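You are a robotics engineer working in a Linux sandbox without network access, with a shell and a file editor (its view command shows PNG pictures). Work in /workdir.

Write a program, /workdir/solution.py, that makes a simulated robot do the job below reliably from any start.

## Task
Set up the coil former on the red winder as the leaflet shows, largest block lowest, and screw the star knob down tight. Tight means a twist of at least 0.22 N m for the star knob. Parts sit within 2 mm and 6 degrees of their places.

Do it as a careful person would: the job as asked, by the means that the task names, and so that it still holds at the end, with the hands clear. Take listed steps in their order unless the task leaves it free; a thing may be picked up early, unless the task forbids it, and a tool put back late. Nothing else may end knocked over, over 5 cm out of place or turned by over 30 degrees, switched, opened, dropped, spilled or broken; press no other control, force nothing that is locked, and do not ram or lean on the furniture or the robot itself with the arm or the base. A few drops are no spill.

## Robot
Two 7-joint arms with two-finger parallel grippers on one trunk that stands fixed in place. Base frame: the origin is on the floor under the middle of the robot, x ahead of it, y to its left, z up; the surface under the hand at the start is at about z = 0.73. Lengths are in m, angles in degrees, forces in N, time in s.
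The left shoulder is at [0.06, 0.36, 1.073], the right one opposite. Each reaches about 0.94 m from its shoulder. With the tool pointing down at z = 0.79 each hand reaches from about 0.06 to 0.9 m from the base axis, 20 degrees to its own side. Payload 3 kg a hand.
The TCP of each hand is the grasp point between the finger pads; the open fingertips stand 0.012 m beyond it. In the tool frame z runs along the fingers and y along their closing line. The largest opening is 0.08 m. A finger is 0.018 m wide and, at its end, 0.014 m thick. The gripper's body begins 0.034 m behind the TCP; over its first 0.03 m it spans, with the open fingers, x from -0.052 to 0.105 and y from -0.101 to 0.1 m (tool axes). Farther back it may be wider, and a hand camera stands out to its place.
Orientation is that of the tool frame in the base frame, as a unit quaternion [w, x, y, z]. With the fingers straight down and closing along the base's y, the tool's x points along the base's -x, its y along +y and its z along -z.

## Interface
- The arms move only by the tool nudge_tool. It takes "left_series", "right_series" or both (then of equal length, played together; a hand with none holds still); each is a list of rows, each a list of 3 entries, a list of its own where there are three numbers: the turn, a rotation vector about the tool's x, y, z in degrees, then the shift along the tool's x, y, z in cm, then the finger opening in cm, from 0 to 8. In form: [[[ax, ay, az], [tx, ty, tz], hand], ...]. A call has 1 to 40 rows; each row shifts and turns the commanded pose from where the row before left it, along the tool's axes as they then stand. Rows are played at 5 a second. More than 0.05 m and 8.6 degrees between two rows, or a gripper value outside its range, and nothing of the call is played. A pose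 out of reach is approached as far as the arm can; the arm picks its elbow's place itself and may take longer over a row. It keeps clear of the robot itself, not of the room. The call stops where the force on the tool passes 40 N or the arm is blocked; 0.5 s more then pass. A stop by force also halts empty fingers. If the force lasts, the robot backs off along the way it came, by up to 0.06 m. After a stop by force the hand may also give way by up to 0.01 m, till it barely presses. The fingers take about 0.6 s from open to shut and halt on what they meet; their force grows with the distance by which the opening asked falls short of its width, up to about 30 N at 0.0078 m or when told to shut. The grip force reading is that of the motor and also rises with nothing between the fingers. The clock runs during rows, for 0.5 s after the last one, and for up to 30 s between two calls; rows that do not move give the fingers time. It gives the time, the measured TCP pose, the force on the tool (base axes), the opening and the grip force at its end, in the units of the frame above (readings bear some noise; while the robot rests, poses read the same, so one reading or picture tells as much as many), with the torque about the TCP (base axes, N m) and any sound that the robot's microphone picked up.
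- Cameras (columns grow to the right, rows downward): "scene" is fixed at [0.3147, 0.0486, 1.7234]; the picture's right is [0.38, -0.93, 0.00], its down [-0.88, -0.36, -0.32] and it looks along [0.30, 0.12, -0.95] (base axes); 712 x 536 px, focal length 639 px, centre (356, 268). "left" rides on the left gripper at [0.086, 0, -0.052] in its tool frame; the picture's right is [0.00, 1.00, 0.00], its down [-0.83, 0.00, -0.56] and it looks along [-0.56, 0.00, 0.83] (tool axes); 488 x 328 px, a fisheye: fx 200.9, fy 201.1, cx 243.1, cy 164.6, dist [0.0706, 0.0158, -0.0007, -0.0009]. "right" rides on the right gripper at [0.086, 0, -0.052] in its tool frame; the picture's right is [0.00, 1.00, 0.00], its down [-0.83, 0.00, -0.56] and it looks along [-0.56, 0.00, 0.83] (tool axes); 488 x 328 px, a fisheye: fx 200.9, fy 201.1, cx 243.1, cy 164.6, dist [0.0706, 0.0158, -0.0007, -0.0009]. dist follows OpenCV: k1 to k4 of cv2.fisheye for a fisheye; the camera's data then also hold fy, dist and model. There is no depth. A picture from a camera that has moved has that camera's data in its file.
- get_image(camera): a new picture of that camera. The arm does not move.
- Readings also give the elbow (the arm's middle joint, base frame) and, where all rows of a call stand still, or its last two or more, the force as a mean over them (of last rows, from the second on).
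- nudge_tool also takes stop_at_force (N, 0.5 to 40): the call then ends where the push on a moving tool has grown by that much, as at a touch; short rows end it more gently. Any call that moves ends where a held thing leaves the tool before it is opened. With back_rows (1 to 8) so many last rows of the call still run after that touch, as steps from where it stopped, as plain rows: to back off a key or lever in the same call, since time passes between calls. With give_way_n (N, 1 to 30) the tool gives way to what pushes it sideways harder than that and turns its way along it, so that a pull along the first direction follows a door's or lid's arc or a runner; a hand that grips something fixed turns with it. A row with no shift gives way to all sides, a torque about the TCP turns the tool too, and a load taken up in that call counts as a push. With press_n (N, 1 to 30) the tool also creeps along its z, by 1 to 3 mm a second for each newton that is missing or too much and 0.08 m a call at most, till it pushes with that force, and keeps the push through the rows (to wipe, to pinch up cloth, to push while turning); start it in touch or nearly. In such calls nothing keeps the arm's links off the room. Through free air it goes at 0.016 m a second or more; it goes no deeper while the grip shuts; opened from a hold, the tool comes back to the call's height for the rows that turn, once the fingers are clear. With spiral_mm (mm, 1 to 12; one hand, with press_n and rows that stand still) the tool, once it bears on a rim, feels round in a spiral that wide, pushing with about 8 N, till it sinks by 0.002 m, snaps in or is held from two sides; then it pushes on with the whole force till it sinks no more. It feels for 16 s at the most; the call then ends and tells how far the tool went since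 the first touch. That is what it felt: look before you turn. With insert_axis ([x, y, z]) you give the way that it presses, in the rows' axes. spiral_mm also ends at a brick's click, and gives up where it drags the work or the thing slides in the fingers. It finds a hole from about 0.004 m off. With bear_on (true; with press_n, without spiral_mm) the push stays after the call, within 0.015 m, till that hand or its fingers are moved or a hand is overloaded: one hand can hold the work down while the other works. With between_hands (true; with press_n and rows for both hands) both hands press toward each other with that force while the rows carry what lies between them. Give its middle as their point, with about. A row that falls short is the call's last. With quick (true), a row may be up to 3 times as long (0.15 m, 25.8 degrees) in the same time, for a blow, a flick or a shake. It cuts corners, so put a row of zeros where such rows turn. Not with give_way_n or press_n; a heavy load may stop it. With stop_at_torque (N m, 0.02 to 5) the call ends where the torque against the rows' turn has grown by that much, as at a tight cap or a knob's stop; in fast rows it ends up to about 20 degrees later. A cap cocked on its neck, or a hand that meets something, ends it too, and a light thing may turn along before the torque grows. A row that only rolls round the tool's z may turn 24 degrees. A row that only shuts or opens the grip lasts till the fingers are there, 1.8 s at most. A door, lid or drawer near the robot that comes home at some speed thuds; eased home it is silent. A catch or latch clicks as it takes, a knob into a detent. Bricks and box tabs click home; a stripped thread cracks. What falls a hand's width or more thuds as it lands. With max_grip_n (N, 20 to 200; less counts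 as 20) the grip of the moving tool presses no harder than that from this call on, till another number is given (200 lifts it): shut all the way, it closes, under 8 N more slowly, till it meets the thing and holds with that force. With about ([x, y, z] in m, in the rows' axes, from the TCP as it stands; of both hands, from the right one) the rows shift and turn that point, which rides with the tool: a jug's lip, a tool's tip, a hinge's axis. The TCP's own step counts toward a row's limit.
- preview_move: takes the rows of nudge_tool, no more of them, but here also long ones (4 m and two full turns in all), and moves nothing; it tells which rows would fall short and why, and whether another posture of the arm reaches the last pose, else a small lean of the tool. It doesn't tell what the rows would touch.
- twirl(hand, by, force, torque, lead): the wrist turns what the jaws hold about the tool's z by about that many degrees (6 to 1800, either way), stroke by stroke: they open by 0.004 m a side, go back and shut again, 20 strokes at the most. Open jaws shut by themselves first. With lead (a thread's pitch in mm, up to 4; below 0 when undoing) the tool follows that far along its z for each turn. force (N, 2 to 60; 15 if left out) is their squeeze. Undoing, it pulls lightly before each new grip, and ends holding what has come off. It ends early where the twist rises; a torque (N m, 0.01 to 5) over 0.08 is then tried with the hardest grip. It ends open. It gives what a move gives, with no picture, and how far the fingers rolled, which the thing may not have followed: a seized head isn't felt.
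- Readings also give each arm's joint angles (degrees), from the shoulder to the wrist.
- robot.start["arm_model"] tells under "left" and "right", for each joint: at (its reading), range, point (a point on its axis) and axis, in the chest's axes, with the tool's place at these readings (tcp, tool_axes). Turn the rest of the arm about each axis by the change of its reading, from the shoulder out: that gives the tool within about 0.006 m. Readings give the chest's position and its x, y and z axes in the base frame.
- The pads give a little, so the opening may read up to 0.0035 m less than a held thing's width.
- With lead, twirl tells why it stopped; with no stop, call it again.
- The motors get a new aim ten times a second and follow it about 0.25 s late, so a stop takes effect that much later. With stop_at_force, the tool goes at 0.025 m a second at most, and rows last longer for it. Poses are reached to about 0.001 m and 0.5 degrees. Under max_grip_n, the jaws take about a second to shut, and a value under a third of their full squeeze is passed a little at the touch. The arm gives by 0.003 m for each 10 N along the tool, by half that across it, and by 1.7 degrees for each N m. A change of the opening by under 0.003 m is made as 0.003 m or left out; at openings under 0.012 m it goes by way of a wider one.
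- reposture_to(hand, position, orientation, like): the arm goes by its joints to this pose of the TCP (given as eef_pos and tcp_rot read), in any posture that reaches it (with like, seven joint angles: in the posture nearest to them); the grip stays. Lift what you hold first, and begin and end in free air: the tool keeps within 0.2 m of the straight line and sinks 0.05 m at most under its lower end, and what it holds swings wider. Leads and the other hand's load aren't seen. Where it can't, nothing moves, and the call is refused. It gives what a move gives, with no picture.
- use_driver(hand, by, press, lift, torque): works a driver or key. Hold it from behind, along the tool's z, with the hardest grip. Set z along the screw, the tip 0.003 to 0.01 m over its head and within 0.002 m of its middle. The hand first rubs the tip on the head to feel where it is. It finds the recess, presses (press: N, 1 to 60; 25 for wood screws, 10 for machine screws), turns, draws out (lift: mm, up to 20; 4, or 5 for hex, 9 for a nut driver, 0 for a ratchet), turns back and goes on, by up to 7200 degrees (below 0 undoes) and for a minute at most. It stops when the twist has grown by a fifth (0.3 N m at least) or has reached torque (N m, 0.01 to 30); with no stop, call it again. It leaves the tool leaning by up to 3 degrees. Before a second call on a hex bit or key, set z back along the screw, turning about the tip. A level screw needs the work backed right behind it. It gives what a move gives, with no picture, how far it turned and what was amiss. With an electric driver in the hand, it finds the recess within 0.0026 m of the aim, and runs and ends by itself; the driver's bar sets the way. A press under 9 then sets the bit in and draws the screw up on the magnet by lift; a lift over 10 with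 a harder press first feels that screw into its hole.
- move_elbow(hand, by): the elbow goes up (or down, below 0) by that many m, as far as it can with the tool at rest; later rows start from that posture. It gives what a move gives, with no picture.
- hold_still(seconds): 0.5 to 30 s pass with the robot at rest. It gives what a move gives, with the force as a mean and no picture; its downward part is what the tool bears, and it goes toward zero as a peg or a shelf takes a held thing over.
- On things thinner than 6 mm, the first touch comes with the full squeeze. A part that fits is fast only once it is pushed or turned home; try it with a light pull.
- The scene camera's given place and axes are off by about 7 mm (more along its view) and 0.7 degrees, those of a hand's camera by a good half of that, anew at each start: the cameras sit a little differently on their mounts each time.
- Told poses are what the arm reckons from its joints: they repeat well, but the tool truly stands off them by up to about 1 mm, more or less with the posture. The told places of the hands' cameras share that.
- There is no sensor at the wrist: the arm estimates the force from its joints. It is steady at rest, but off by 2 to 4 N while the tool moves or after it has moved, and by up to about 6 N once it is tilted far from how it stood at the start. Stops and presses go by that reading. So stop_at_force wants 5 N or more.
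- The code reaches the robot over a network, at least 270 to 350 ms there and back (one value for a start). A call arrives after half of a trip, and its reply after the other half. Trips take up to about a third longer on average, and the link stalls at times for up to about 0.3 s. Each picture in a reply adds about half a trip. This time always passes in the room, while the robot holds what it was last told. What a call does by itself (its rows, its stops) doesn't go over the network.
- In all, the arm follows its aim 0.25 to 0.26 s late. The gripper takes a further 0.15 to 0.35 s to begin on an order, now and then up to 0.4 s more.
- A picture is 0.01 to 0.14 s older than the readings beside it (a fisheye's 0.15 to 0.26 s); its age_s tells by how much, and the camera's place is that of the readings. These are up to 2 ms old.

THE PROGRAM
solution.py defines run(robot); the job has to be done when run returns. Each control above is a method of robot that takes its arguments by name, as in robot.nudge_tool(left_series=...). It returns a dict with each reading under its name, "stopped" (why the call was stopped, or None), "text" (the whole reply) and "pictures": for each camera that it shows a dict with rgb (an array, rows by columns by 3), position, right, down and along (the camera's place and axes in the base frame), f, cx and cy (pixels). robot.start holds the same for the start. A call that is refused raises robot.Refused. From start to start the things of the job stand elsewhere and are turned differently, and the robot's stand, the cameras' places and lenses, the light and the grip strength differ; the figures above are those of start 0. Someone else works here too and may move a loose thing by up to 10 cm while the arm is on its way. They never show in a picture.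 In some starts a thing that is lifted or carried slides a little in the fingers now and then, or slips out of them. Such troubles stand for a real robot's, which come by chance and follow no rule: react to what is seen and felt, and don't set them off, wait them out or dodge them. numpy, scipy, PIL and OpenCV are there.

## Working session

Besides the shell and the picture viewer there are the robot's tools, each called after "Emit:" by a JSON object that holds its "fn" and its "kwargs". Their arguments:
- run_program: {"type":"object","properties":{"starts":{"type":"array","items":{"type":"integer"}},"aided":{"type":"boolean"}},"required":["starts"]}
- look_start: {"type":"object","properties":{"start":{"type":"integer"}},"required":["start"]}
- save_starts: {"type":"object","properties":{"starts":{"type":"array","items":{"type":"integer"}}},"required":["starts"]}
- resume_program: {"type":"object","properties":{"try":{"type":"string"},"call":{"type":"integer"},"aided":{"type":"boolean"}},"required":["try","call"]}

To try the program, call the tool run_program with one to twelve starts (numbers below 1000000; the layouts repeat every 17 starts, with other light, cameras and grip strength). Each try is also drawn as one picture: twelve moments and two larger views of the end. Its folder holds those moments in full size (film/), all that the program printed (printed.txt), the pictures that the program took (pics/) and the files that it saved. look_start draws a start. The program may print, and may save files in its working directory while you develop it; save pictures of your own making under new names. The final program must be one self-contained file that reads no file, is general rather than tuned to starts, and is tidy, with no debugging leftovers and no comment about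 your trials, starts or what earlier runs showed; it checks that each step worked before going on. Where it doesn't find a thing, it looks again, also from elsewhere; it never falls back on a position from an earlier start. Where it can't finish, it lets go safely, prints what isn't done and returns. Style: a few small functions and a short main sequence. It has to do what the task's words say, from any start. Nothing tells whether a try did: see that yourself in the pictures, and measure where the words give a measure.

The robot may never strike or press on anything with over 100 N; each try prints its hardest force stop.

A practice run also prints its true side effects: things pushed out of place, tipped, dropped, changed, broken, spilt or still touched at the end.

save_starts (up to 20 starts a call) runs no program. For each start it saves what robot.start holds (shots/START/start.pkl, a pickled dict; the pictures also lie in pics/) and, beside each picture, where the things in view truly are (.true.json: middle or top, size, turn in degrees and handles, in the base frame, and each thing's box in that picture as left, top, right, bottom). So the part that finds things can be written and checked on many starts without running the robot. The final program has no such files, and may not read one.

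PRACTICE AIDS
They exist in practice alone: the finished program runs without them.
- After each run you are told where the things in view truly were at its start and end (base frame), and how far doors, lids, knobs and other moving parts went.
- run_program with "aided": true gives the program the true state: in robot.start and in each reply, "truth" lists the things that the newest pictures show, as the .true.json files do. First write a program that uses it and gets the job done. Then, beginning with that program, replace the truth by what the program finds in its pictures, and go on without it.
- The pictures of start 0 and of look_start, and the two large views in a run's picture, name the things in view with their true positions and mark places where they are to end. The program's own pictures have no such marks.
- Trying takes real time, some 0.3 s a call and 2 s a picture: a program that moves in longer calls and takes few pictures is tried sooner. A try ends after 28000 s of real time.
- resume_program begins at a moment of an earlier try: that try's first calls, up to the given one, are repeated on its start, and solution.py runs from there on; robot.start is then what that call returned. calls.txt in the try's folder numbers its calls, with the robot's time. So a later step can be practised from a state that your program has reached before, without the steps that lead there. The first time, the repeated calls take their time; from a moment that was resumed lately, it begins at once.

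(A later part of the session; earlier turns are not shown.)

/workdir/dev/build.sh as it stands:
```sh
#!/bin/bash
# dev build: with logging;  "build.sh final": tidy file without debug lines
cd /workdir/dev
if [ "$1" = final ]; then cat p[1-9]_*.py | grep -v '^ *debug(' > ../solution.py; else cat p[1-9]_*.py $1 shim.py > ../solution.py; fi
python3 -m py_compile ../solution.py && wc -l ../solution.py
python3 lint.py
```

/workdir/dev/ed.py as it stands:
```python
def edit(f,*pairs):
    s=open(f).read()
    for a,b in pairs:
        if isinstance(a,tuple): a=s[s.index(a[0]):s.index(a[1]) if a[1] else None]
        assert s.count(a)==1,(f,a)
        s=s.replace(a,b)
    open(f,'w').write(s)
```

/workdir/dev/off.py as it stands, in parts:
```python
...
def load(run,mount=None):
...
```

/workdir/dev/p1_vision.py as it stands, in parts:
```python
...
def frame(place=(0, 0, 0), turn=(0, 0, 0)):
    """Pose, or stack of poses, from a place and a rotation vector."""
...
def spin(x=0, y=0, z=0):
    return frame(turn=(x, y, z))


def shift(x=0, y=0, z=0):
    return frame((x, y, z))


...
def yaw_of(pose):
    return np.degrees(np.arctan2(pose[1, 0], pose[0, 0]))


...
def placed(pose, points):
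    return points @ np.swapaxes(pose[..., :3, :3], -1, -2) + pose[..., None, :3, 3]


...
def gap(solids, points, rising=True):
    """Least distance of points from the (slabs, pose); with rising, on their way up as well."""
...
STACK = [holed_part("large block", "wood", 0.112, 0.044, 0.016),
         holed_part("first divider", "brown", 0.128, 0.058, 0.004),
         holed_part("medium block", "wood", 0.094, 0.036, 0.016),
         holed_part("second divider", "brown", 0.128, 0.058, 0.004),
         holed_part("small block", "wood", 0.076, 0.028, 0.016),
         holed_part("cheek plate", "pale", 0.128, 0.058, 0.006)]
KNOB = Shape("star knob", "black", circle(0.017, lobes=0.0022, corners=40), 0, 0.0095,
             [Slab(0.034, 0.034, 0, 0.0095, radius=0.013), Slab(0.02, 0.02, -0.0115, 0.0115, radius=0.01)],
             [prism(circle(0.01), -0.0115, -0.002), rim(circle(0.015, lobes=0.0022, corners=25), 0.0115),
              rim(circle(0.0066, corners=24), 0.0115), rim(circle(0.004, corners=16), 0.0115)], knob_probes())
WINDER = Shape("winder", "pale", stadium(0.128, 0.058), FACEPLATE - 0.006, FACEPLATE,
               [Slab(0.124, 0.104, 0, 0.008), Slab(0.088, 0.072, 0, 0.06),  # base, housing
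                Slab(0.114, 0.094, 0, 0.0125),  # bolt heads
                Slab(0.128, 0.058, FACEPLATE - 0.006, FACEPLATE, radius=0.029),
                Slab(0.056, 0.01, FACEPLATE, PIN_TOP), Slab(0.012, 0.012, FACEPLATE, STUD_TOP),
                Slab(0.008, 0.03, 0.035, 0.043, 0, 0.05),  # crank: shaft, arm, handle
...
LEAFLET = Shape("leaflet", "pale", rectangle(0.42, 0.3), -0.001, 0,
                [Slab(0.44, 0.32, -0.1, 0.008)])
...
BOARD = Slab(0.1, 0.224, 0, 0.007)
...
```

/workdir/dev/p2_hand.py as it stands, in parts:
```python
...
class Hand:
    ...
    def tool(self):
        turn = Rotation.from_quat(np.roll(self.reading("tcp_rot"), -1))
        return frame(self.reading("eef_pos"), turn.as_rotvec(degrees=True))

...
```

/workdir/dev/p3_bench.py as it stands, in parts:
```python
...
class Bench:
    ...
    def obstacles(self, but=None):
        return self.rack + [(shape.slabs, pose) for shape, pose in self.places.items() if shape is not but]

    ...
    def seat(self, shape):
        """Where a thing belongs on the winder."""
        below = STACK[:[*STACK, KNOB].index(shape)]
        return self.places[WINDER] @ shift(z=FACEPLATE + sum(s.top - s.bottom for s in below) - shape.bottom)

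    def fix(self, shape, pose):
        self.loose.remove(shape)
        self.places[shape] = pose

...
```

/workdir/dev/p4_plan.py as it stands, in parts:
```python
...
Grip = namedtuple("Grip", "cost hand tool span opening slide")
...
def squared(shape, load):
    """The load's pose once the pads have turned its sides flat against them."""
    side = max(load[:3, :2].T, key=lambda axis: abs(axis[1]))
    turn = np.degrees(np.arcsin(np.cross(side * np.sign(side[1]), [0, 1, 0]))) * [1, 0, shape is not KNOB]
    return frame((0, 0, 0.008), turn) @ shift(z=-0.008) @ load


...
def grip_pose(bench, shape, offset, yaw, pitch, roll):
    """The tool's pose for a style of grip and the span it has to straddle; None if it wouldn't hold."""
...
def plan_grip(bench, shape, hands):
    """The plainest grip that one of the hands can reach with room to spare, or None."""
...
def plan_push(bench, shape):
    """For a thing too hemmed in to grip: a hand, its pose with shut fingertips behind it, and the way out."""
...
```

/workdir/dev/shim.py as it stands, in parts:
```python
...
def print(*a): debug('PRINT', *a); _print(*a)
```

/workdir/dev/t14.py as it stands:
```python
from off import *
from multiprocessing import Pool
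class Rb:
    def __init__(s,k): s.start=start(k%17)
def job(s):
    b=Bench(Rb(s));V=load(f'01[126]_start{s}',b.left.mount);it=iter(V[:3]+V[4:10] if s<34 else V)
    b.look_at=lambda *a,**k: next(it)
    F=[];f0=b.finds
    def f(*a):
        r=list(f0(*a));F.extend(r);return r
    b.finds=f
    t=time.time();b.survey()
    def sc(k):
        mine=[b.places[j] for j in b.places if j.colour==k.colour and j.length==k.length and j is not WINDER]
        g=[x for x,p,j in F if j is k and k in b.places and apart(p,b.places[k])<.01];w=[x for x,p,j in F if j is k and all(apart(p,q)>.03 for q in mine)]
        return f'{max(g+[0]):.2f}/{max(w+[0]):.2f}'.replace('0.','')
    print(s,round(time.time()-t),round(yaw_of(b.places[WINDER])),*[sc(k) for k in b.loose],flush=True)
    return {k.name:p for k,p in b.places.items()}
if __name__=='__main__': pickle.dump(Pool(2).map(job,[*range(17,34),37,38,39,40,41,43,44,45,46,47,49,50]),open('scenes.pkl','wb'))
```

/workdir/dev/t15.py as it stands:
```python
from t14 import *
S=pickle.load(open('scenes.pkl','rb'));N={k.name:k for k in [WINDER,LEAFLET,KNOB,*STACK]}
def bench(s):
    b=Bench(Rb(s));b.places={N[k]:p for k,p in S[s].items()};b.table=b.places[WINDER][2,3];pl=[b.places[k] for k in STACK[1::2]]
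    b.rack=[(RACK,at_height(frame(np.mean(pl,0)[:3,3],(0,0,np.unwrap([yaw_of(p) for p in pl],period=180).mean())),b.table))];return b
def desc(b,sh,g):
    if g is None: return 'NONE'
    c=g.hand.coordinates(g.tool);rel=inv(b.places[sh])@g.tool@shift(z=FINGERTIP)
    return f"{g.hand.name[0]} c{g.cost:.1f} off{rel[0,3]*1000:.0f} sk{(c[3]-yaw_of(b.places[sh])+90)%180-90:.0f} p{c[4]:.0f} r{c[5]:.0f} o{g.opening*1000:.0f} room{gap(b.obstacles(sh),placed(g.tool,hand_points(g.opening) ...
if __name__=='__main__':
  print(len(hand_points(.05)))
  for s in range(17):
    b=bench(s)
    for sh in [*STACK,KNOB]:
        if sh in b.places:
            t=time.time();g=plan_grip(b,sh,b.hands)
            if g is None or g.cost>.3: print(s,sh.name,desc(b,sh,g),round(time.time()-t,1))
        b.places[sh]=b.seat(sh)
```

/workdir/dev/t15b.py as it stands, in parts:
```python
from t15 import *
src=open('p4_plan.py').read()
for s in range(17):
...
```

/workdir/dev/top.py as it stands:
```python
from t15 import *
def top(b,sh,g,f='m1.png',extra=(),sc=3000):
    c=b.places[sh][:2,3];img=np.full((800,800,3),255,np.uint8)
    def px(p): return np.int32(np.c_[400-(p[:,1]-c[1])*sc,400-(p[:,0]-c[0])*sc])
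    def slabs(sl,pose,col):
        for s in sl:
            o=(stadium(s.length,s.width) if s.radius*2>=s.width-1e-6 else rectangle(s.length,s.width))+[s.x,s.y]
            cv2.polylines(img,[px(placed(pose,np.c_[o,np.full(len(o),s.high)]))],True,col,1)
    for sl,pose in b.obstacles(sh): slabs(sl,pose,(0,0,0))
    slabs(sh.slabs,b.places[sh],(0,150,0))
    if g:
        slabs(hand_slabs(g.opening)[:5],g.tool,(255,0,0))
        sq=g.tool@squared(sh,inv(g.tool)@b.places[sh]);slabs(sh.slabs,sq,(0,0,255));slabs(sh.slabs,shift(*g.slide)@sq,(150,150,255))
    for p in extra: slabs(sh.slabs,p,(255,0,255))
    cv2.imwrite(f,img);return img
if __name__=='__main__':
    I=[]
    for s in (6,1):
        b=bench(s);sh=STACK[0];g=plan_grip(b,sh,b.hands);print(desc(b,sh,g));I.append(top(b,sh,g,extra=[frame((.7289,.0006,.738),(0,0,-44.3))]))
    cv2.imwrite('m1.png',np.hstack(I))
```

```bash
cd /workdir/runs; for d in 0[12]*; do if [ -f $d/debug.txt ] && grep -q -E "has been moved|no longer where" $d/debug.txt; then echo "== $d"; grep -B2 -A1 -m1 -E "has been moved|no longer where" $d/debug.txt | grep -v " grip " | cut -c1-100; fi; done 2>/dev/null | head -90; cd ../dev; python3 - <<'EOF'
from t15 import *
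for s in range(17):
    b=bench(s);print(s,'winder',b.places[WINDER][:2,3].round(3),round(yaw_of(b.places[WINDER])),'knob',b.places[KNOB][:2,3].round(3) if KNOB in b.places else None,'rack',b.rack[0][1][:2,3].round(2),'leaf',b.places[LEAFLET][:2,3].round(2))
EOF
```

```text
== 014_start35
215 confirm star knob 0.384 (578.2 137.7 740.8 y24.0 t0.0)
215 PRINT Trying again: the star knob is no longer where it was.
== 014_start36
225 confirm star knob 0.642 (615.9 5.1 740.6 y12.5 t0.0)
225 PRINT Trying again: the star knob is no longer where it was.
== 016_start39
239 confirm star knob 0.391 (546.4 -89.5 740.6 y55.4 t0.0)
239 PRINT Trying again: the star knob is no longer where it was.
287 PRINT Not done: the star knob is nowhere to be seen. Not on the winder: star knob.
== 016_start40
220 confirm star knob 0.954 (420.1 -68.9 740.2 y35.9 t0.0)
223 PRINT Trying again: the star knob has been moved.
== 017_start19
74 confirm star knob 0.931 (615.4 5.2 740.4 y13.4 t0.0)
77 setback the star knob has been moved
== 022_start20
310 confirm star knob 0.156 (905.4 493.6 774.6 y-147.8 t41.0)
310 PRINT Trying again: the star knob is no longer where it was.
322 likeliest star knob 0.448 (699.9 312.1 743.2 y179.8 t37.0)
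== 022_start25
96 confirm second divider 0.161 (776.9 450.1 744.2 y-82.7 t0.1)
96 PRINT Trying again: the second divider is no longer where it was.
102 likeliest second divider 0.898 (687.1 460.2 744.4 y-90.1 t0.2)
== 023_start26
116 confirm second divider 0.159 (585.7 311.5 745.0 y-90.0 t0.1)
116 PRINT Trying again: the second divider is no longer where it was.
128 likeliest second divider 0.815 (710.7 310.8 741.3 y-90.1 t10.3)
== 023_start29
397 confirm star knob 0.892 (480.4 170.1 740.2 y-166.2 t0.0)
400 PRINT Trying again: the star knob has been moved.
407 likeliest star knob 0.895 (507.1 82.3 740.2 y-166.2 t0.0)
== 024_start18
298 confirm star knob 0.854 (483.0 53.6 740.0 y168.7 t0.0)
300 PRINT Trying again: the star knob has been moved.
307 likeliest star knob 0.872 (565.3 62.4 740.1 y-119.9 t0.1)
== 025_start57
185 confirm star knob 0.832 (754.7 110.7 741.9 y-126.4 t0.1)
187 PRINT Trying again: the star knob has been moved.
194 likeliest star knob 0.911 (820.5 98.2 741.5 y-130.9 t0.0)
== 025_start62
182 confirm star knob 0.866 (800.0 101.3 741.3 y179.2 t0.0)
184 PRINT Trying again: the star knob has been moved.
191 likeliest star knob 0.881 (877.3 39.7 741.1 y178.3 t0.0)
== 025_start63
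136 confirm star knob 0.765 (580.7 153.1 741.1 y-167.3 t0.0)
139 PRINT Trying again: the star knob has been moved.
146 likeliest star knob 0.827 (592.0 238.4 741.4 y-166.6 t0.0)
0 winder [0.63 0.22] -90 knob [ 0.69 -0.05] rack [0.68 0.41] leaf [0.92 0.16]
1 winder [0.63 0.22] -90 knob [0.58 0.14] rack [0.68 0.41] leaf [0.92 0.15]
2 winder [0.68 0.07] -90 knob [0.62 0.01] rack [0.73 0.26] leaf [0.98 0.09]
3 winder [0.73 0.22] -90 knob [0.62 0.2 ] rack [0.78 0.41] leaf [1.04 0.23]
4 winder [0.68 0.22] -90 knob [0.79 0.08] rack [0.73 0.41] leaf [0.99 0.24]
5 winder [0.63 0.12] -90 knob [0.75 0.08] rack [0.68 0.31] leaf [0.89 0.09]
6 winder [0.63 0.02] -90 knob [0.76 0.11] rack [0.68 0.21] leaf [ 0.94 -0.02]
7 winder [0.63 0.27] -90 knob [0.65 0.02] rack [0.68 0.46] leaf [0.94 0.22]
8 winder [0.73 0.27] -90 knob [0.57 0.23] rack [0.78 0.46] leaf [0.99 0.14]
9 winder [0.63 0.12] -90 knob [0.48 0.01] rack [0.68 0.31] leaf [0.93 0.1 ]
10 winder [0.73 0.22] -90 knob [ 0.66 -0.04] rack [0.78 0.41] leaf [1.02 0.2 ]
11 winder [0.68 0.12] -90 knob [0.8 0.1] rack [0.73 0.31] leaf [0.98 0.16]
12 winder [0.68 0.17] -90 knob [0.58 0.15] rack [0.73 0.36] leaf [0.98 0.15]
13 winder [0.68 0.07] -90 knob [ 0.59 -0.04] rack [0.73 0.26] leaf [ 0.95 -0.06]
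14 winder [0.63 0.17] -90 knob [0.62 0.01] rack [0.68 0.37] leaf [0.94 0.15]
15 winder [0.63 0.17] -90 knob [ 0.7  -0.02] rack [0.68 0.37] leaf [0.92 0.19]
16 winder [0.63 0.12] -90 knob [ 0.71 -0.08] rack [0.68 0.31] leaf [0.94 0.1 ]
```

```bash
cd /workdir/dev; cat > t46.py <<'EOF'
from t15 import *
def case(s,k):
    rng=np.random.default_rng(100*s+k);b=bench(s)
    for sh in STACK: b.fix(sh,b.seat(sh))
    home=b.places[KNOB]
    for _ in range(99):
        p=frame(spin(z=rng.uniform(0,360))[:3,0]*rng.uniform(.05,.1))@home
        if gap(b.obstacles(KNOB)+[([BOARD],b.rack[0][1])],placed(p,KNOB.hull))>.005: break
    b.places[KNOB]=p;return b
def job(a):
    b=case(*a);g=plan_grip(b,KNOB,b.hands);r='grip'
    if not g:
        try: h,t,w=plan_push(b,KNOB);r=f'push {h.name} {(w[:2]*1000).round()}'
        except Setback: r='NONE'
    rel=(b.places[KNOB]-b.places[WINDER])[:2,3]
    if r!='grip': print(a,b.places[KNOB][:2,3].round(3).tolist(),(rel*1000).round(),r,flush=True)
    return r,rel,g and g.cost
if __name__=='__main__':
    R=Pool(2).map(job,list(product(range(17),range(12))),1);print(len(R),sum(r[0]=='grip' for r in R),sum(r[0]=='NONE' for r in R))
EOF
time python3 t46.py
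```

```text
(11, 11) [0.852, 0.037] [172. -84.] NONE
204 203 1
real	0m12.406s
user	0m24.210s
sys	0m0.154s
```

```bash
cd /workdir/dev; cat > t47.py <<'EOF'
from top import *
I=[]
for s,st,sl in ((6,(.0227,45,4,0),(.029,.019,0)),(1,(-.0227,-45,8,0),(0,0,0))):
    b=bench(s);sh=STACK[0];tool,span=grip_pose(b,sh,*st);print(span,gap(b.obstacles(sh),placed(tool@squared(sh,inv(tool)@b.places[sh]),sh.hull*[1,1,.3]),rising=False))
    I.append(top(b,sh,Grip(0,b.left,tool,span,.08,np.array(sl))))
cv2.imwrite('m1.png',cv2.resize(np.hstack(I),None,fx=.7,fy=.7,interpolation=cv2.INTER_AREA))
EOF
python3 t47.py
```

```text
0.073 0.007928748659041678
0.073 0.008776044587907022
```

View /workdir/dev/m1.png

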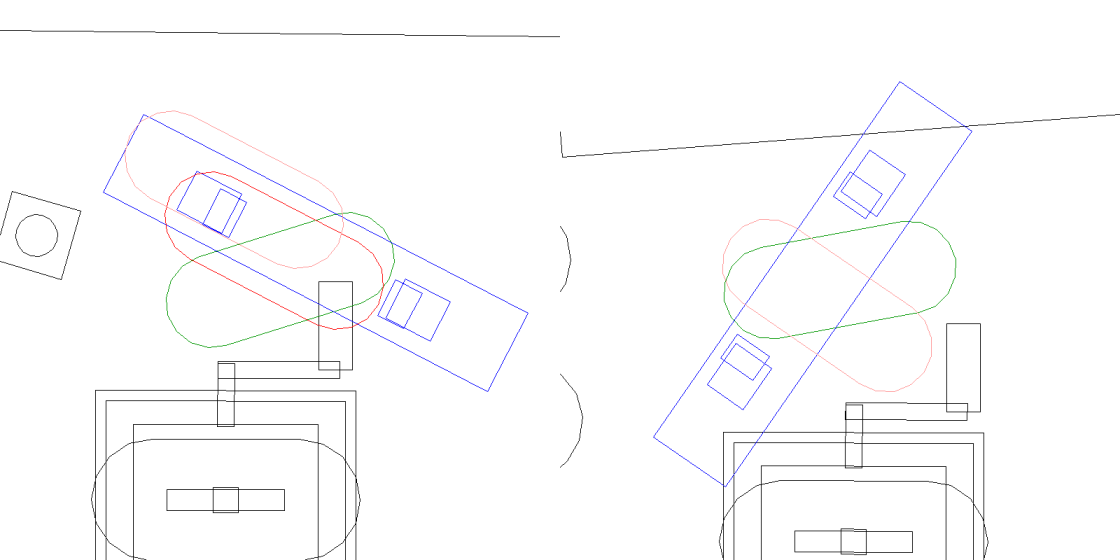

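```bash
cd /workdir/dev; cat > e.py <<'EOF'
from ed import edit
edit('p4_plan.py',
("side = max(load[:3, :2].T, key=lambda axis: abs(axis[1]))","side = load[:3, abs(load[1, :3] * [1, 1.5, 1]).argmax()]"))
EOF
python3 e.py; ./build.sh; cat > t48.py <<'EOF'
from t15 import *
def job(a):
    s,k=a;rng=np.random.default_rng(k);b=bench(s);b.table+=rng.normal(0,.0003)
    for sh in b.places: b.places[sh]=shift(*rng.normal(0,.005 if sh is LEAFLET else .001,2))@b.places[sh]@spin(z=rng.normal(0,.4))
    g=plan_grip(b,STACK[0],b.hands);print(a,desc(b,STACK[0],g),flush=True)
Pool(2).map(job,[(6,k) for k in range(14)]+[(1,k) for k in range(10)],1)
EOF
python3 t48.py
```

```text
1215 ../solution.py
unused [] long []
(6, 1) r c5.7 off31 sk20 p-0 r0 o70 room9 sl[34. -7.]
(6, 0) r c5.9 off31 sk20 p4 r0 o70 room9 sl[35.  1.]
(6, 3) r c5.6 off34 sk14 p-0 r0 o67 room8 sl[30.  1.]
(6, 2) r c11.3 off24 sk35 p-4 r4 o80 room11 sl[30.  1.]
(6, 4) r c5.2 off34 sk14 p-0 r0 o67 room10 sl[24.  8.]
(6, 5) r c5.9 off31 sk20 p-0 r0 o70 room8 sl[30.  1.]
(6, 7) r c6.0 off31 sk20 p-0 r0 o70 room8 sl[34. -7.]
(6, 6) l c10.2 off18 sk45 p8 r0 o80 room8 sl[35.  2.]
(6, 8) r c6.1 off29 sk25 p-0 r0 o73 room9 sl[30.  1.]
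(6, 9) r c7.3 off29 sk25 p-0 r4 o74 room8 sl[30.  1.]
(6, 10) r c5.7 off31 sk20 p-0 r0 o70 room9 sl[34. -8.]
(6, 11) r c5.5 off34 sk14 p-0 r0 o67 room8 sl[29. -6.]
(6, 12) r c5.2 off34 sk14 p-0 r0 o67 room9 sl[ 40. -20.]
(6, 13) r c5.7 off31 sk20 p-0 r0 o70 room9 sl[30.  1.]
(1, 0) l c7.2 off-19 sk45 p-0 r-0 o80 room5 sl[0. 0.]
(1, 1) l c6.2 off-8 sk35 p4 r-0 o80 room2 sl[0. 0.]
(1, 2) l c5.9 off-8 sk35 p4 r-0 o80 room3 sl[0. 0.]
(1, 3) l c5.9 off-9 sk35 p-0 r-0 o80 room2 sl[0. 0.]
(1, 5) l c6.3 off-8 sk35 p4 r-0 o80 room2 sl[0. 0.]
(1, 4) l c7.7 off-19 sk45 p-0 r-0 o80 room3 sl[0. 0.]
(1, 6) l c6.2 off-8 sk35 p8 r-0 o80 room3 sl[0. 0.]
(1, 7) l c7.1 off-19 sk45 p-0 r-0 o80 room5 sl[0. 0.]
(1, 8) l c7.0 off-18 sk45 p4 r-0 o80 room6 sl[0. 0.]
(1, 9) l c6.6 off-19 sk-45 p0 r-0 o80 room7 sl[0. 0.]
```

Emit:
{"fn": "run_program", "kwargs": {"starts": [69,86,74,91,108,70,71,76,79,73,80,83]}}

```text
start 69: the program ran to its end; ended at 796 s after 221 calls; force stops 0; side effects: none; picture: runs/026_start69/film.png
truly, at the start (base frame, m): large former block middle [0.754, 0.227, 0.738], turned 101.0 degrees; divider plate middle [0.59, 0.41, 0.746], turned -90.0 degrees; medium former block middle [0.748, 0.022, 0.738], turned -100.0 degrees; divider plate middle [0.685, 0.414, 0.746], turned -86.0 degrees; small former block middle [0.559, 0.235, 0.738], turned 103.0 degrees; cheek plate middle [0.764, 0.419, 0.747], turned -91.0 degrees; star knob middle [0.58, 0.14, 0.741], turned -30.0 degrees
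truly, at the end (base frame, m): large former block middle [0.63, 0.22, 0.81], turned 90.0 degrees; divider plate middle [0.63, 0.22, 0.82], turned -90.0 degrees; medium former block middle [0.63, 0.22, 0.83], turned -90.0 degrees; divider plate middle [0.63, 0.22, 0.84], turned -90.0 degrees; small former block middle [0.63, 0.22, 0.85], turned 89.0 degrees; cheek plate middle [0.63, 0.22, 0.861], turned -91.0 degrees; star knob middle [0.63, 0.22, 0.875], turned -108.0 degrees
The star knob takes a twist of 0.52 N m.
calls 221 real 1137 cpu 97

start 86: the program ran to its end; ended at 788 s after 228 calls; force stops 0; side effects: none; picture: runs/026_start86/film.png
truly, at the start (base frame, m): large former block middle [0.754, 0.227, 0.738], turned 101.0 degrees; divider plate middle [0.59, 0.41, 0.746], turned -90.0 degrees; medium former block middle [0.748, 0.022, 0.738], turned -100.0 degrees; divider plate middle [0.685, 0.414, 0.746], turned -86.0 degrees; small former block middle [0.559, 0.235, 0.738], turned 103.0 degrees; cheek plate middle [0.764, 0.419, 0.747], turned -91.0 degrees; star knob middle [0.58, 0.14, 0.741], turned -30.0 degrees
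truly, at the end (base frame, m): large former block middle [0.63, 0.22, 0.81], turned 90.0 degrees; divider plate middle [0.63, 0.22, 0.84], turned -90.0 degrees; medium former block middle [0.63, 0.22, 0.83], turned -90.0 degrees; divider plate middle [0.63, 0.22, 0.82], turned -90.0 degrees; small former block middle [0.63, 0.22, 0.85], turned 90.0 degrees; cheek plate middle [0.63, 0.22, 0.861], turned -91.0 degrees; star knob middle [0.63, 0.22, 0.875], turned -102.0 degrees
The star knob takes a twist of 0.66 N m.
calls 228 real 1039 cpu 102

start 74: the program ran to its end; ended at 764 s after 232 calls; force stops 0; side effects: none; picture: runs/026_start74/film.png
truly, at the start (base frame, m): large former block middle [0.735, -0.006, 0.738], turned 108.0 degrees; divider plate middle [0.59, 0.21, 0.746], turned -90.0 degrees; medium former block middle [0.46, 0.07, 0.738], turned 42.0 degrees; divider plate middle [0.68, 0.21, 0.746], turned -90.0 degrees; small former block middle [0.543, -0.136, 0.738], turned 32.0 degrees; cheek plate middle [0.771, 0.216, 0.747], turned -91.0 degrees; star knob middle [0.755, 0.11, 0.741], turned 108.0 degrees
truly, at the end (base frame, m): large former block middle [0.63, 0.02, 0.81], turned 90.0 degrees; divider plate middle [0.63, 0.02, 0.84], turned -90.0 degrees; medium former block middle [0.63, 0.02, 0.83], turned 90.0 degrees; divider plate middle [0.63, 0.02, 0.82], turned -90.0 degrees; small former block middle [0.63, 0.02, 0.85], turned 90.0 degrees; cheek plate middle [0.63, 0.02, 0.861], turned -90.0 degrees; star knob middle [0.63, 0.02, 0.875], turned 76.0 degrees
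The star knob takes a twist of 0.61 N m.
calls 232 real 908 cpu 92

start 91: the program ran to its end; ended at 732 s after 218 calls; force stops 0; side effects: none; picture: runs/026_start91/film.png
truly, at the start (base frame, m): large former block middle [0.735, -0.006, 0.738], turned 108.0 degrees; divider plate middle [0.59, 0.21, 0.746], turned -90.0 degrees; medium former block middle [0.46, 0.07, 0.738], turned 42.0 degrees; divider plate middle [0.68, 0.21, 0.746], turned -90.0 degrees; small former block middle [0.543, -0.136, 0.738], turned 32.0 degrees; cheek plate middle [0.771, 0.216, 0.747], turned -91.0 degrees; star knob middle [0.755, 0.11, 0.741], turned 108.0 degrees
truly, at the end (base frame, m): large former block middle [0.63, 0.02, 0.81], turned 90.0 degrees; divider plate middle [0.63, 0.02, 0.82], turned -90.0 degrees; medium former block middle [0.63, 0.02, 0.83], turned 90.0 degrees; divider plate middle [0.63, 0.02, 0.84], turned -90.0 degrees; small former block middle [0.63, 0.02, 0.85], turned 90.0 degrees; cheek plate middle [0.63, 0.02, 0.861], turned -90.0 degrees; star knob middle [0.63, 0.02, 0.875], turned 72.0 degrees
The star knob takes a twist of 0.56 N m.
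calls 218 real 921 cpu 67

start 108: the program ran to its end; ended at 786 s after 229 calls; force stops 0; side effects: none; picture: runs/026_start108/film.png
truly, at the start (base frame, m): large former block middle [0.735, -0.005, 0.738], turned 108.0 degrees; divider plate middle [0.59, 0.21, 0.746], turned -90.0 degrees; medium former block middle [0.46, 0.07, 0.738], turned 42.0 degrees; divider plate middle [0.68, 0.21, 0.746], turned -90.0 degrees; small former block middle [0.543, -0.136, 0.738], turned 32.0 degrees; cheek plate middle [0.771, 0.217, 0.747], turned -91.0 degrees; star knob middle [0.755, 0.111, 0.741], turned 108.0 degrees
truly, at the end (base frame, m): large former block middle [0.63, 0.02, 0.81], turned 90.0 degrees; divider plate middle [0.63, 0.021, 0.84], turned -90.0 degrees; medium former block middle [0.63, 0.021, 0.83], turned 90.0 degrees; divider plate middle [0.63, 0.02, 0.82], turned -90.0 degrees; small former block middle [0.63, 0.02, 0.85], turned 90.0 degrees; cheek plate middle [0.63, 0.02, 0.861], turned -91.0 degrees; star knob middle [0.63, 0.02, 0.875], turned 75.0 degrees
The star knob takes a twist of 0.77 N m.
calls 229 real 945 cpu 101

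start 70: the program ran to its end; ended at 878 s after 263 calls; force stops 0; side effects: none; picture: runs/026_start70/film.png
truly, at the start (base frame, m): large former block middle [0.781, -0.113, 0.738], turned 81.0 degrees; divider plate middle [0.64, 0.26, 0.746], turned -90.0 degrees; medium former block middle [0.764, 0.009, 0.738], turned 85.0 degrees; divider plate middle [0.722, 0.259, 0.746], turned -90.0 degrees; small former block middle [0.467, -0.159, 0.738], turned 142.0 degrees; cheek plate middle [0.82, 0.26, 0.747], turned -90.0 degrees; star knob middle [0.616, 0.005, 0.741], turned 31.0 degrees
truly, at the end (base frame, m): large former block middle [0.68, 0.07, 0.81], turned 90.0 degrees; divider plate middle [0.68, 0.07, 0.84], turned -90.0 degrees; medium former block middle [0.68, 0.07, 0.83], turned 90.0 degrees; divider plate middle [0.68, 0.07, 0.82], turned -90.0 degrees; small former block middle [0.68, 0.07, 0.85], turned 90.0 degrees; cheek plate middle [0.68, 0.07, 0.861], turned -90.0 degrees; star knob middle [0.68, 0.07, 0.875], turned -24.0 degrees
The star knob takes a twist of 0.47 N m.
calls 263 real 997 cpu 98

start 71: the program ran to its end; ended at 717 s after 213 calls; force stops 0; side effects: none; picture: runs/026_start71/film.png
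truly, at the start (base frame, m): large former block middle [0.63, 0.104, 0.738], turned -8.0 degrees; divider plate middle [0.69, 0.41, 0.746], turned -90.0 degrees; medium former block middle [0.861, 0.101, 0.738], turned 24.0 degrees; divider plate middle [0.785, 0.407, 0.746], turned -91.0 degrees; small former block middle [0.529, -0.01, 0.738], turned -64.0 degrees; cheek plate middle [0.874, 0.411, 0.747], turned -93.0 degrees; star knob middle [0.622, 0.196, 0.741], turned 120.0 degrees
truly, at the end (base frame, m): large former block middle [0.73, 0.22, 0.81], turned -90.0 degrees; divider plate middle [0.73, 0.22, 0.82], turned -90.0 degrees; medium former block middle [0.73, 0.22, 0.83], turned -90.0 degrees; divider plate middle [0.73, 0.22, 0.84], turned -90.0 degrees; small former block middle [0.73, 0.22, 0.85], turned -90.0 degrees; cheek plate middle [0.73, 0.22, 0.861], turned -90.0 degrees; star knob middle [0.73, 0.22, 0.875], turned -42.0 degrees
The star knob takes a twist of 0.50 N m.
calls 213 real 909 cpu 55

start 76: the program ran to its end; ended at 653 s after 189 calls; force stops 0; side effects: none; picture: runs/026_start76/film.png
truly, at the start (base frame, m): large former block middle [0.586, 0.342, 0.738], turned 33.0 degrees; divider plate middle [0.69, 0.46, 0.746], turned -90.0 degrees; medium former block middle [0.648, -0.014, 0.738], turned 15.0 degrees; divider plate middle [0.78, 0.453, 0.746], turned -86.0 degrees; small former block middle [0.673, 0.111, 0.738], turned -142.0 degrees; cheek plate middle [0.877, 0.468, 0.747], turned -89.0 degrees; star knob middle [0.569, 0.231, 0.741], turned -166.0 degrees
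truly, at the end (base frame, m): large former block middle [0.73, 0.27, 0.81], turned -90.0 degrees; divider plate middle [0.73, 0.27, 0.82], turned -90.0 degrees; medium former block middle [0.73, 0.27, 0.83], turned 90.0 degrees; divider plate middle [0.73, 0.27, 0.84], turned -90.0 degrees; small former block middle [0.73, 0.27, 0.85], turned -90.0 degrees; cheek plate middle [0.73, 0.27, 0.861], turned -90.0 degrees; star knob middle [0.73, 0.27, 0.875], turned 105.0 degrees
The star knob takes a twist of 0.53 N m.
calls 189 real 868 cpu 48

start 79: the program ran to its end; ended at 803 s after 252 calls; force stops 0; side effects: none; picture: runs/026_start79/film.png
truly, at the start (base frame, m): large former block middle [0.662, -0.031, 0.738], turned -7.0 degrees; divider plate middle [0.64, 0.31, 0.746], turned -90.0 degrees; medium former block middle [0.544, 0.234, 0.738], turned -62.0 degrees; divider plate middle [0.733, 0.314, 0.746], turned -91.0 degrees; small former block middle [0.762, -0.159, 0.738], turned -1.0 degrees; cheek plate middle [0.821, 0.309, 0.747], turned -85.0 degrees; star knob middle [0.799, 0.101, 0.741], turned -92.0 degrees
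truly, at the end (base frame, m): large former block middle [0.68, 0.12, 0.81], turned -89.0 degrees; divider plate middle [0.68, 0.12, 0.82], turned -89.0 degrees; medium former block middle [0.68, 0.12, 0.83], turned -90.0 degrees; divider plate middle [0.68, 0.12, 0.84], turned -90.0 degrees; small former block middle [0.68, 0.12, 0.85], turned -90.0 degrees; cheek plate middle [0.68, 0.12, 0.861], turned -90.0 degrees; star knob middle [0.68, 0.12, 0.875], turned -144.0 degrees
The star knob takes a twist of 0.60 N m.
calls 252 real 952 cpu 61

start 73: the program ran to its end; ended at 1214 s after 410 calls; force stops 0; side effects: none; picture: runs/026_start73/film.png
truly, at the start (base frame, m): large former block middle [0.675, -0.056, 0.738], turned -107.0 degrees; divider plate middle [0.59, 0.31, 0.746], turned -90.0 degrees; medium former block middle [0.502, 0.076, 0.738], turned 2.0 degrees; divider plate middle [0.686, 0.312, 0.746], turned -88.0 degrees; small former block middle [0.657, -0.21, 0.738], turned 116.0 degrees; cheek plate middle [0.77, 0.31, 0.747], turned -90.0 degrees; star knob middle [0.747, 0.083, 0.742], turned -71.0 degrees
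truly, at the end (base frame, m): large former block middle [0.63, 0.12, 0.81], turned -90.0 degrees; divider plate middle [0.63, 0.12, 0.82], turned -90.0 degrees; medium former block middle [0.63, 0.12, 0.83], turned -90.0 degrees; divider plate middle [0.63, 0.12, 0.84], turned -90.0 degrees; small former block middle [0.63, 0.12, 0.85], turned 90.0 degrees; cheek plate middle [0.63, 0.12, 0.861], turned -90.0 degrees; star knob middle [0.286, 0.382, 0.745], turned -154.0 degrees
Trying again: stopped in row 4 (left hand): the held thing left the tool; the commanded pose is now the measured one.
Trying again: the star knob is no longer where it was.
Trying again: stopped in row 4 (left hand): the held thing left the tool; the commanded pose is now the measured one.
Trying again: the left hand fell short.
Trying again: the left hand fell short.
Trying again: the left hand fell short.
Trying again: the left hand fell short.
Not done: the star knob could not be screwed tight. Not on the winder: star knob.
calls 410 real 1178 cpu 303

start 80: the program ran to its end; ended at 666 s after 190 calls; force stops 0; side effects: none; picture: runs/026_start80/film.png
truly, at the start (base frame, m): large former block middle [0.806, 0.086, 0.738], turned -165.0 degrees; divider plate middle [0.643, 0.37, 0.746], turned -89.0 degrees; medium former block middle [0.586, 0.05, 0.738], turned -51.0 degrees; divider plate middle [0.722, 0.362, 0.746], turned -86.0 degrees; small former block middle [0.538, -0.143, 0.738], turned 37.0 degrees; cheek plate middle [0.813, 0.36, 0.747], turned -87.0 degrees; star knob middle [0.581, 0.154, 0.741], turned -149.0 degrees
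truly, at the end (base frame, m): large former block middle [0.68, 0.17, 0.81], turned 90.0 degrees; divider plate middle [0.68, 0.17, 0.84], turned -90.0 degrees; medium former block middle [0.68, 0.17, 0.83], turned -90.0 degrees; divider plate middle [0.68, 0.17, 0.82], turned -90.0 degrees; small former block middle [0.68, 0.17, 0.85], turned 90.0 degrees; cheek plate middle [0.68, 0.17, 0.861], turned -90.0 degrees; star knob middle [0.68, 0.17, 0.875], turned 76.0 degrees
The star knob takes a twist of 0.69 N m.
calls 190 real 913 cpu 60

start 83: the program ran to its end; ended at 709 s after 218 calls; force stops 0; side effects: none; picture: runs/026_start83/film.png
truly, at the start (base frame, m): large former block middle [0.599, 0.049, 0.738], turned -83.0 degrees; divider plate middle [0.594, 0.365, 0.746], turned -89.0 degrees; medium former block middle [0.451, 0.19, 0.738], turned -11.0 degrees; divider plate middle [0.691, 0.364, 0.746], turned -92.0 degrees; small former block middle [0.812, -0.099, 0.738], turned 178.0 degrees; cheek plate middle [0.775, 0.367, 0.747], turned -93.0 degrees; star knob middle [0.701, -0.021, 0.741], turned 0.0 degrees; leaflet middle [0.943, 0.188, 0.863], turned -94.0 degrees
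truly, at the end (base frame, m): large former block middle [0.63, 0.17, 0.81], turned -90.0 degrees; divider plate middle [0.63, 0.17, 0.82], turned -90.0 degrees; medium former block middle [0.63, 0.17, 0.83], turned -90.0 degrees; divider plate middle [0.63, 0.17, 0.84], turned -90.0 degrees; small former block middle [0.63, 0.171, 0.85], turned -90.0 degrees; cheek plate middle [0.63, 0.171, 0.861], turned -90.0 degrees; star knob middle [0.63, 0.17, 0.875], turned -71.0 degrees
The star knob takes a twist of 0.51 N m.
calls 218 real 902 cpu 53
```

```bash
cd /workdir; grep -A80 "seat cheek" runs/026_start73/debug.txt | cut -c1-170
```

```text
135 seat cheek plate 0.816 (-0.3 -0.3 -0.7 y-0.3 t1.2)
135 grip left 1.9 [0.747 0.084 0.751 35.7 3.98 0.043] 0.055 [0.007 0.007 0]
137 confirm star knob 0.842 (746.8 81.8 740.9 y-161.2 t0.0)
137 grip left 2.33 [0.747 0.083 0.751 36.8 3.99 0.042] 0.055 [0.007 0.008 0]
144    t=354.7 nudge_tool: stopped in row 4 (left hand): the held thing left the tool; the commanded pose is now the measured one 
144 PRINT Trying again: stopped in row 4 (left hand): the held thing left the tool; the commanded pose is now the measured one.
152 likeliest star knob 0.557 (770.7 104.4 746.6 y-43.4 t88.3)
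164 likeliest star knob 0.626 (770.4 104.3 747.5 y-44.2 t90.1)
170 likeliest star knob 0.494 (747.7 135.4 770.6 y173.8 t71.4)
176 likeliest star knob 0.499 (313.4 -218.0 873.0 y-169.5 t14.6)
176 grip left 7.83 [0.775 0.107 0.749 9.79 4 0] 0.055 [0 0 0]
178 confirm star knob 0.559 (771.1 103.7 748.1 y-44.2 t90.1)
178 grip left 7.83 [0.775 0.107 0.749 9.79 4 0] 0.055 [0 0 0]
184 rest [0.45 -0.1 0.776 9.75 -24 -40] (447.3 -101.2 771.7 y-26.4 t44.7)
195 likeliest star knob 0.729 (370.2 -70.4 746.0 y-132.9 t49.8)
201 likeliest star knob 0.614 (406.9 -184.1 877.9 y-166.8 t23.1)
201 grip left 0.0292 [0.369 -0.069 0.75 -111 -0 -0] 0.055 [0 0 0]
203 confirm star knob 0.853 (370.2 -69.8 745.4 y-131.8 t49.8)
203 grip left 0.0292 [0.369 -0.069 0.75 -111 -0 -0] 0.055 [0 0 0]
209 rest [0.42 -0.1 0.775 -111 16 38] (419.2 -98.4 770.2 y-131.3 t10.3)
214 grip left 0.04 [0.419 -0.098 0.751 -113 -0 -0] 0.055 [0 0 0]
216 confirm star knob 0.464 (428.0 -69.9 740.6 y-116.7 t0.0)
216 PRINT Trying again: the star knob is no longer where it was.
222 likeliest star knob 0.667 (429.8 -71.3 747.7 y-156.3 t89.3)
234 likeliest star knob 0.641 (430.1 -71.2 747.9 y-159.5 t88.3)
246 likeliest star knob 0.665 (429.6 -71.3 747.7 y-158.0 t89.0)
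246 grip left 1.32 [0.426 -0.063 0.748 -66 -20 0] 0.057 [0 0 0]
248 confirm star knob 0.754 (429.7 -71.3 746.8 y-156.3 t89.2)
248 grip left 1.32 [0.426 -0.063 0.748 -66 -20 0] 0.057 [0 0 0]
254 rest [0.48 -0.04 0.754 -66 56 -0] (480.3 -42.2 744.6 y-172.8 t13.6)
259 grip left 0.015 [0.479 -0.042 0.751 -82.8 -0 -0] 0.055 [0 0 0]
261 confirm star knob 0.879 (481.9 -46.1 740.6 y-175.4 t0.0)
261 grip left 0.00895 [0.481 -0.046 0.751 -85.4 -0.011 0.001] 0.055 [0 0 0]
268    t=797.3 nudge_tool: stopped in row 4 (left hand): the held thing left the tool; the commanded pose is now the measured one 
268 PRINT Trying again: stopped in row 4 (left hand): the held thing left the tool; the commanded pose is now the measured one.
276 likeliest star knob 0.703 (416.3 -91.1 740.4 y37.6 t161.0)
288 likeliest star knob 0.756 (417.8 -90.8 740.3 y36.8 t158.9)
288 grip left 13.3 [0.411 -0.091 0.745 -6.68 -24 -0] 0.058 [0 0 0]
290 confirm star knob 0.655 (417.1 -90.7 740.6 y34.2 t158.8)
290 grip left 13.3 [0.411 -0.091 0.745 -6.68 -24 -0] 0.058 [0 0 0]
297 rest [0.42 0.44 0.771 -6.95 56 40] (416.9 437.1 764.0 y160.0 t72.8)
309 likeliest star knob 0.693 (463.1 449.5 744.4 y-161.4 t48.6)
321 likeliest star knob 0.759 (463.2 449.1 744.1 y-101.3 t49.7)
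321 grip left 0.132 [0.465 0.448 0.748 -85.5 -0 -0] 0.054 [0 0 0]
323 confirm star knob 0.772 (463.1 449.0 744.2 y-100.5 t49.6)
323 grip left 0.132 [0.465 0.448 0.748 -85.5 -0 -0] 0.054 [0 0 0]
329 rest [0.45 0.47 0.775 -85.6 -16 -38] (451.4 469.1 770.7 y-96.6 t10.3)
333 rest [0.45 0.47 0.775 -85.9 -16 -38] (451.4 469.1 770.7 y-96.8 t10.3)
337 rest [0.45 0.47 0.775 -86.3 -16 -38] (451.4 469.1 770.7 y-97.2 t10.3)
361 likeliest star knob 0.763 (285.5 382.0 744.2 y-170.8 t53.9)
361 grip left 0.0077 [0.283 0.385 0.748 -41.7 -0 -0] 0.057 [0 0 0]
364 PRINT Trying again: the left hand fell short.
376 likeliest star knob 0.807 (285.4 381.9 744.1 y-121.2 t53.7)
376 grip left 0.00843 [0.282 0.385 0.748 -42.1 -0 -0] 0.057 [0 0 0]
379 PRINT Trying again: the left hand fell short.
391 likeliest star knob 0.801 (285.4 382.0 744.1 y-120.6 t53.9)
391 grip left 0.00794 [0.282 0.385 0.748 -41.8 -0 -0] 0.057 [0 0 0]
394 PRINT Trying again: the left hand fell short.
406 likeliest star knob 0.817 (285.6 381.8 744.3 y-120.5 t54.2)
406 grip left 0.00758 [0.283 0.385 0.748 -41.7 -0 -0] 0.057 [0 0 0]
409 PRINT Trying again: the left hand fell short.
409 PRINT Not done: the star knob could not be screwed tight. Not on the winder: star knob.
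410 PRINT calls 410 real 1178 cpu 303
```

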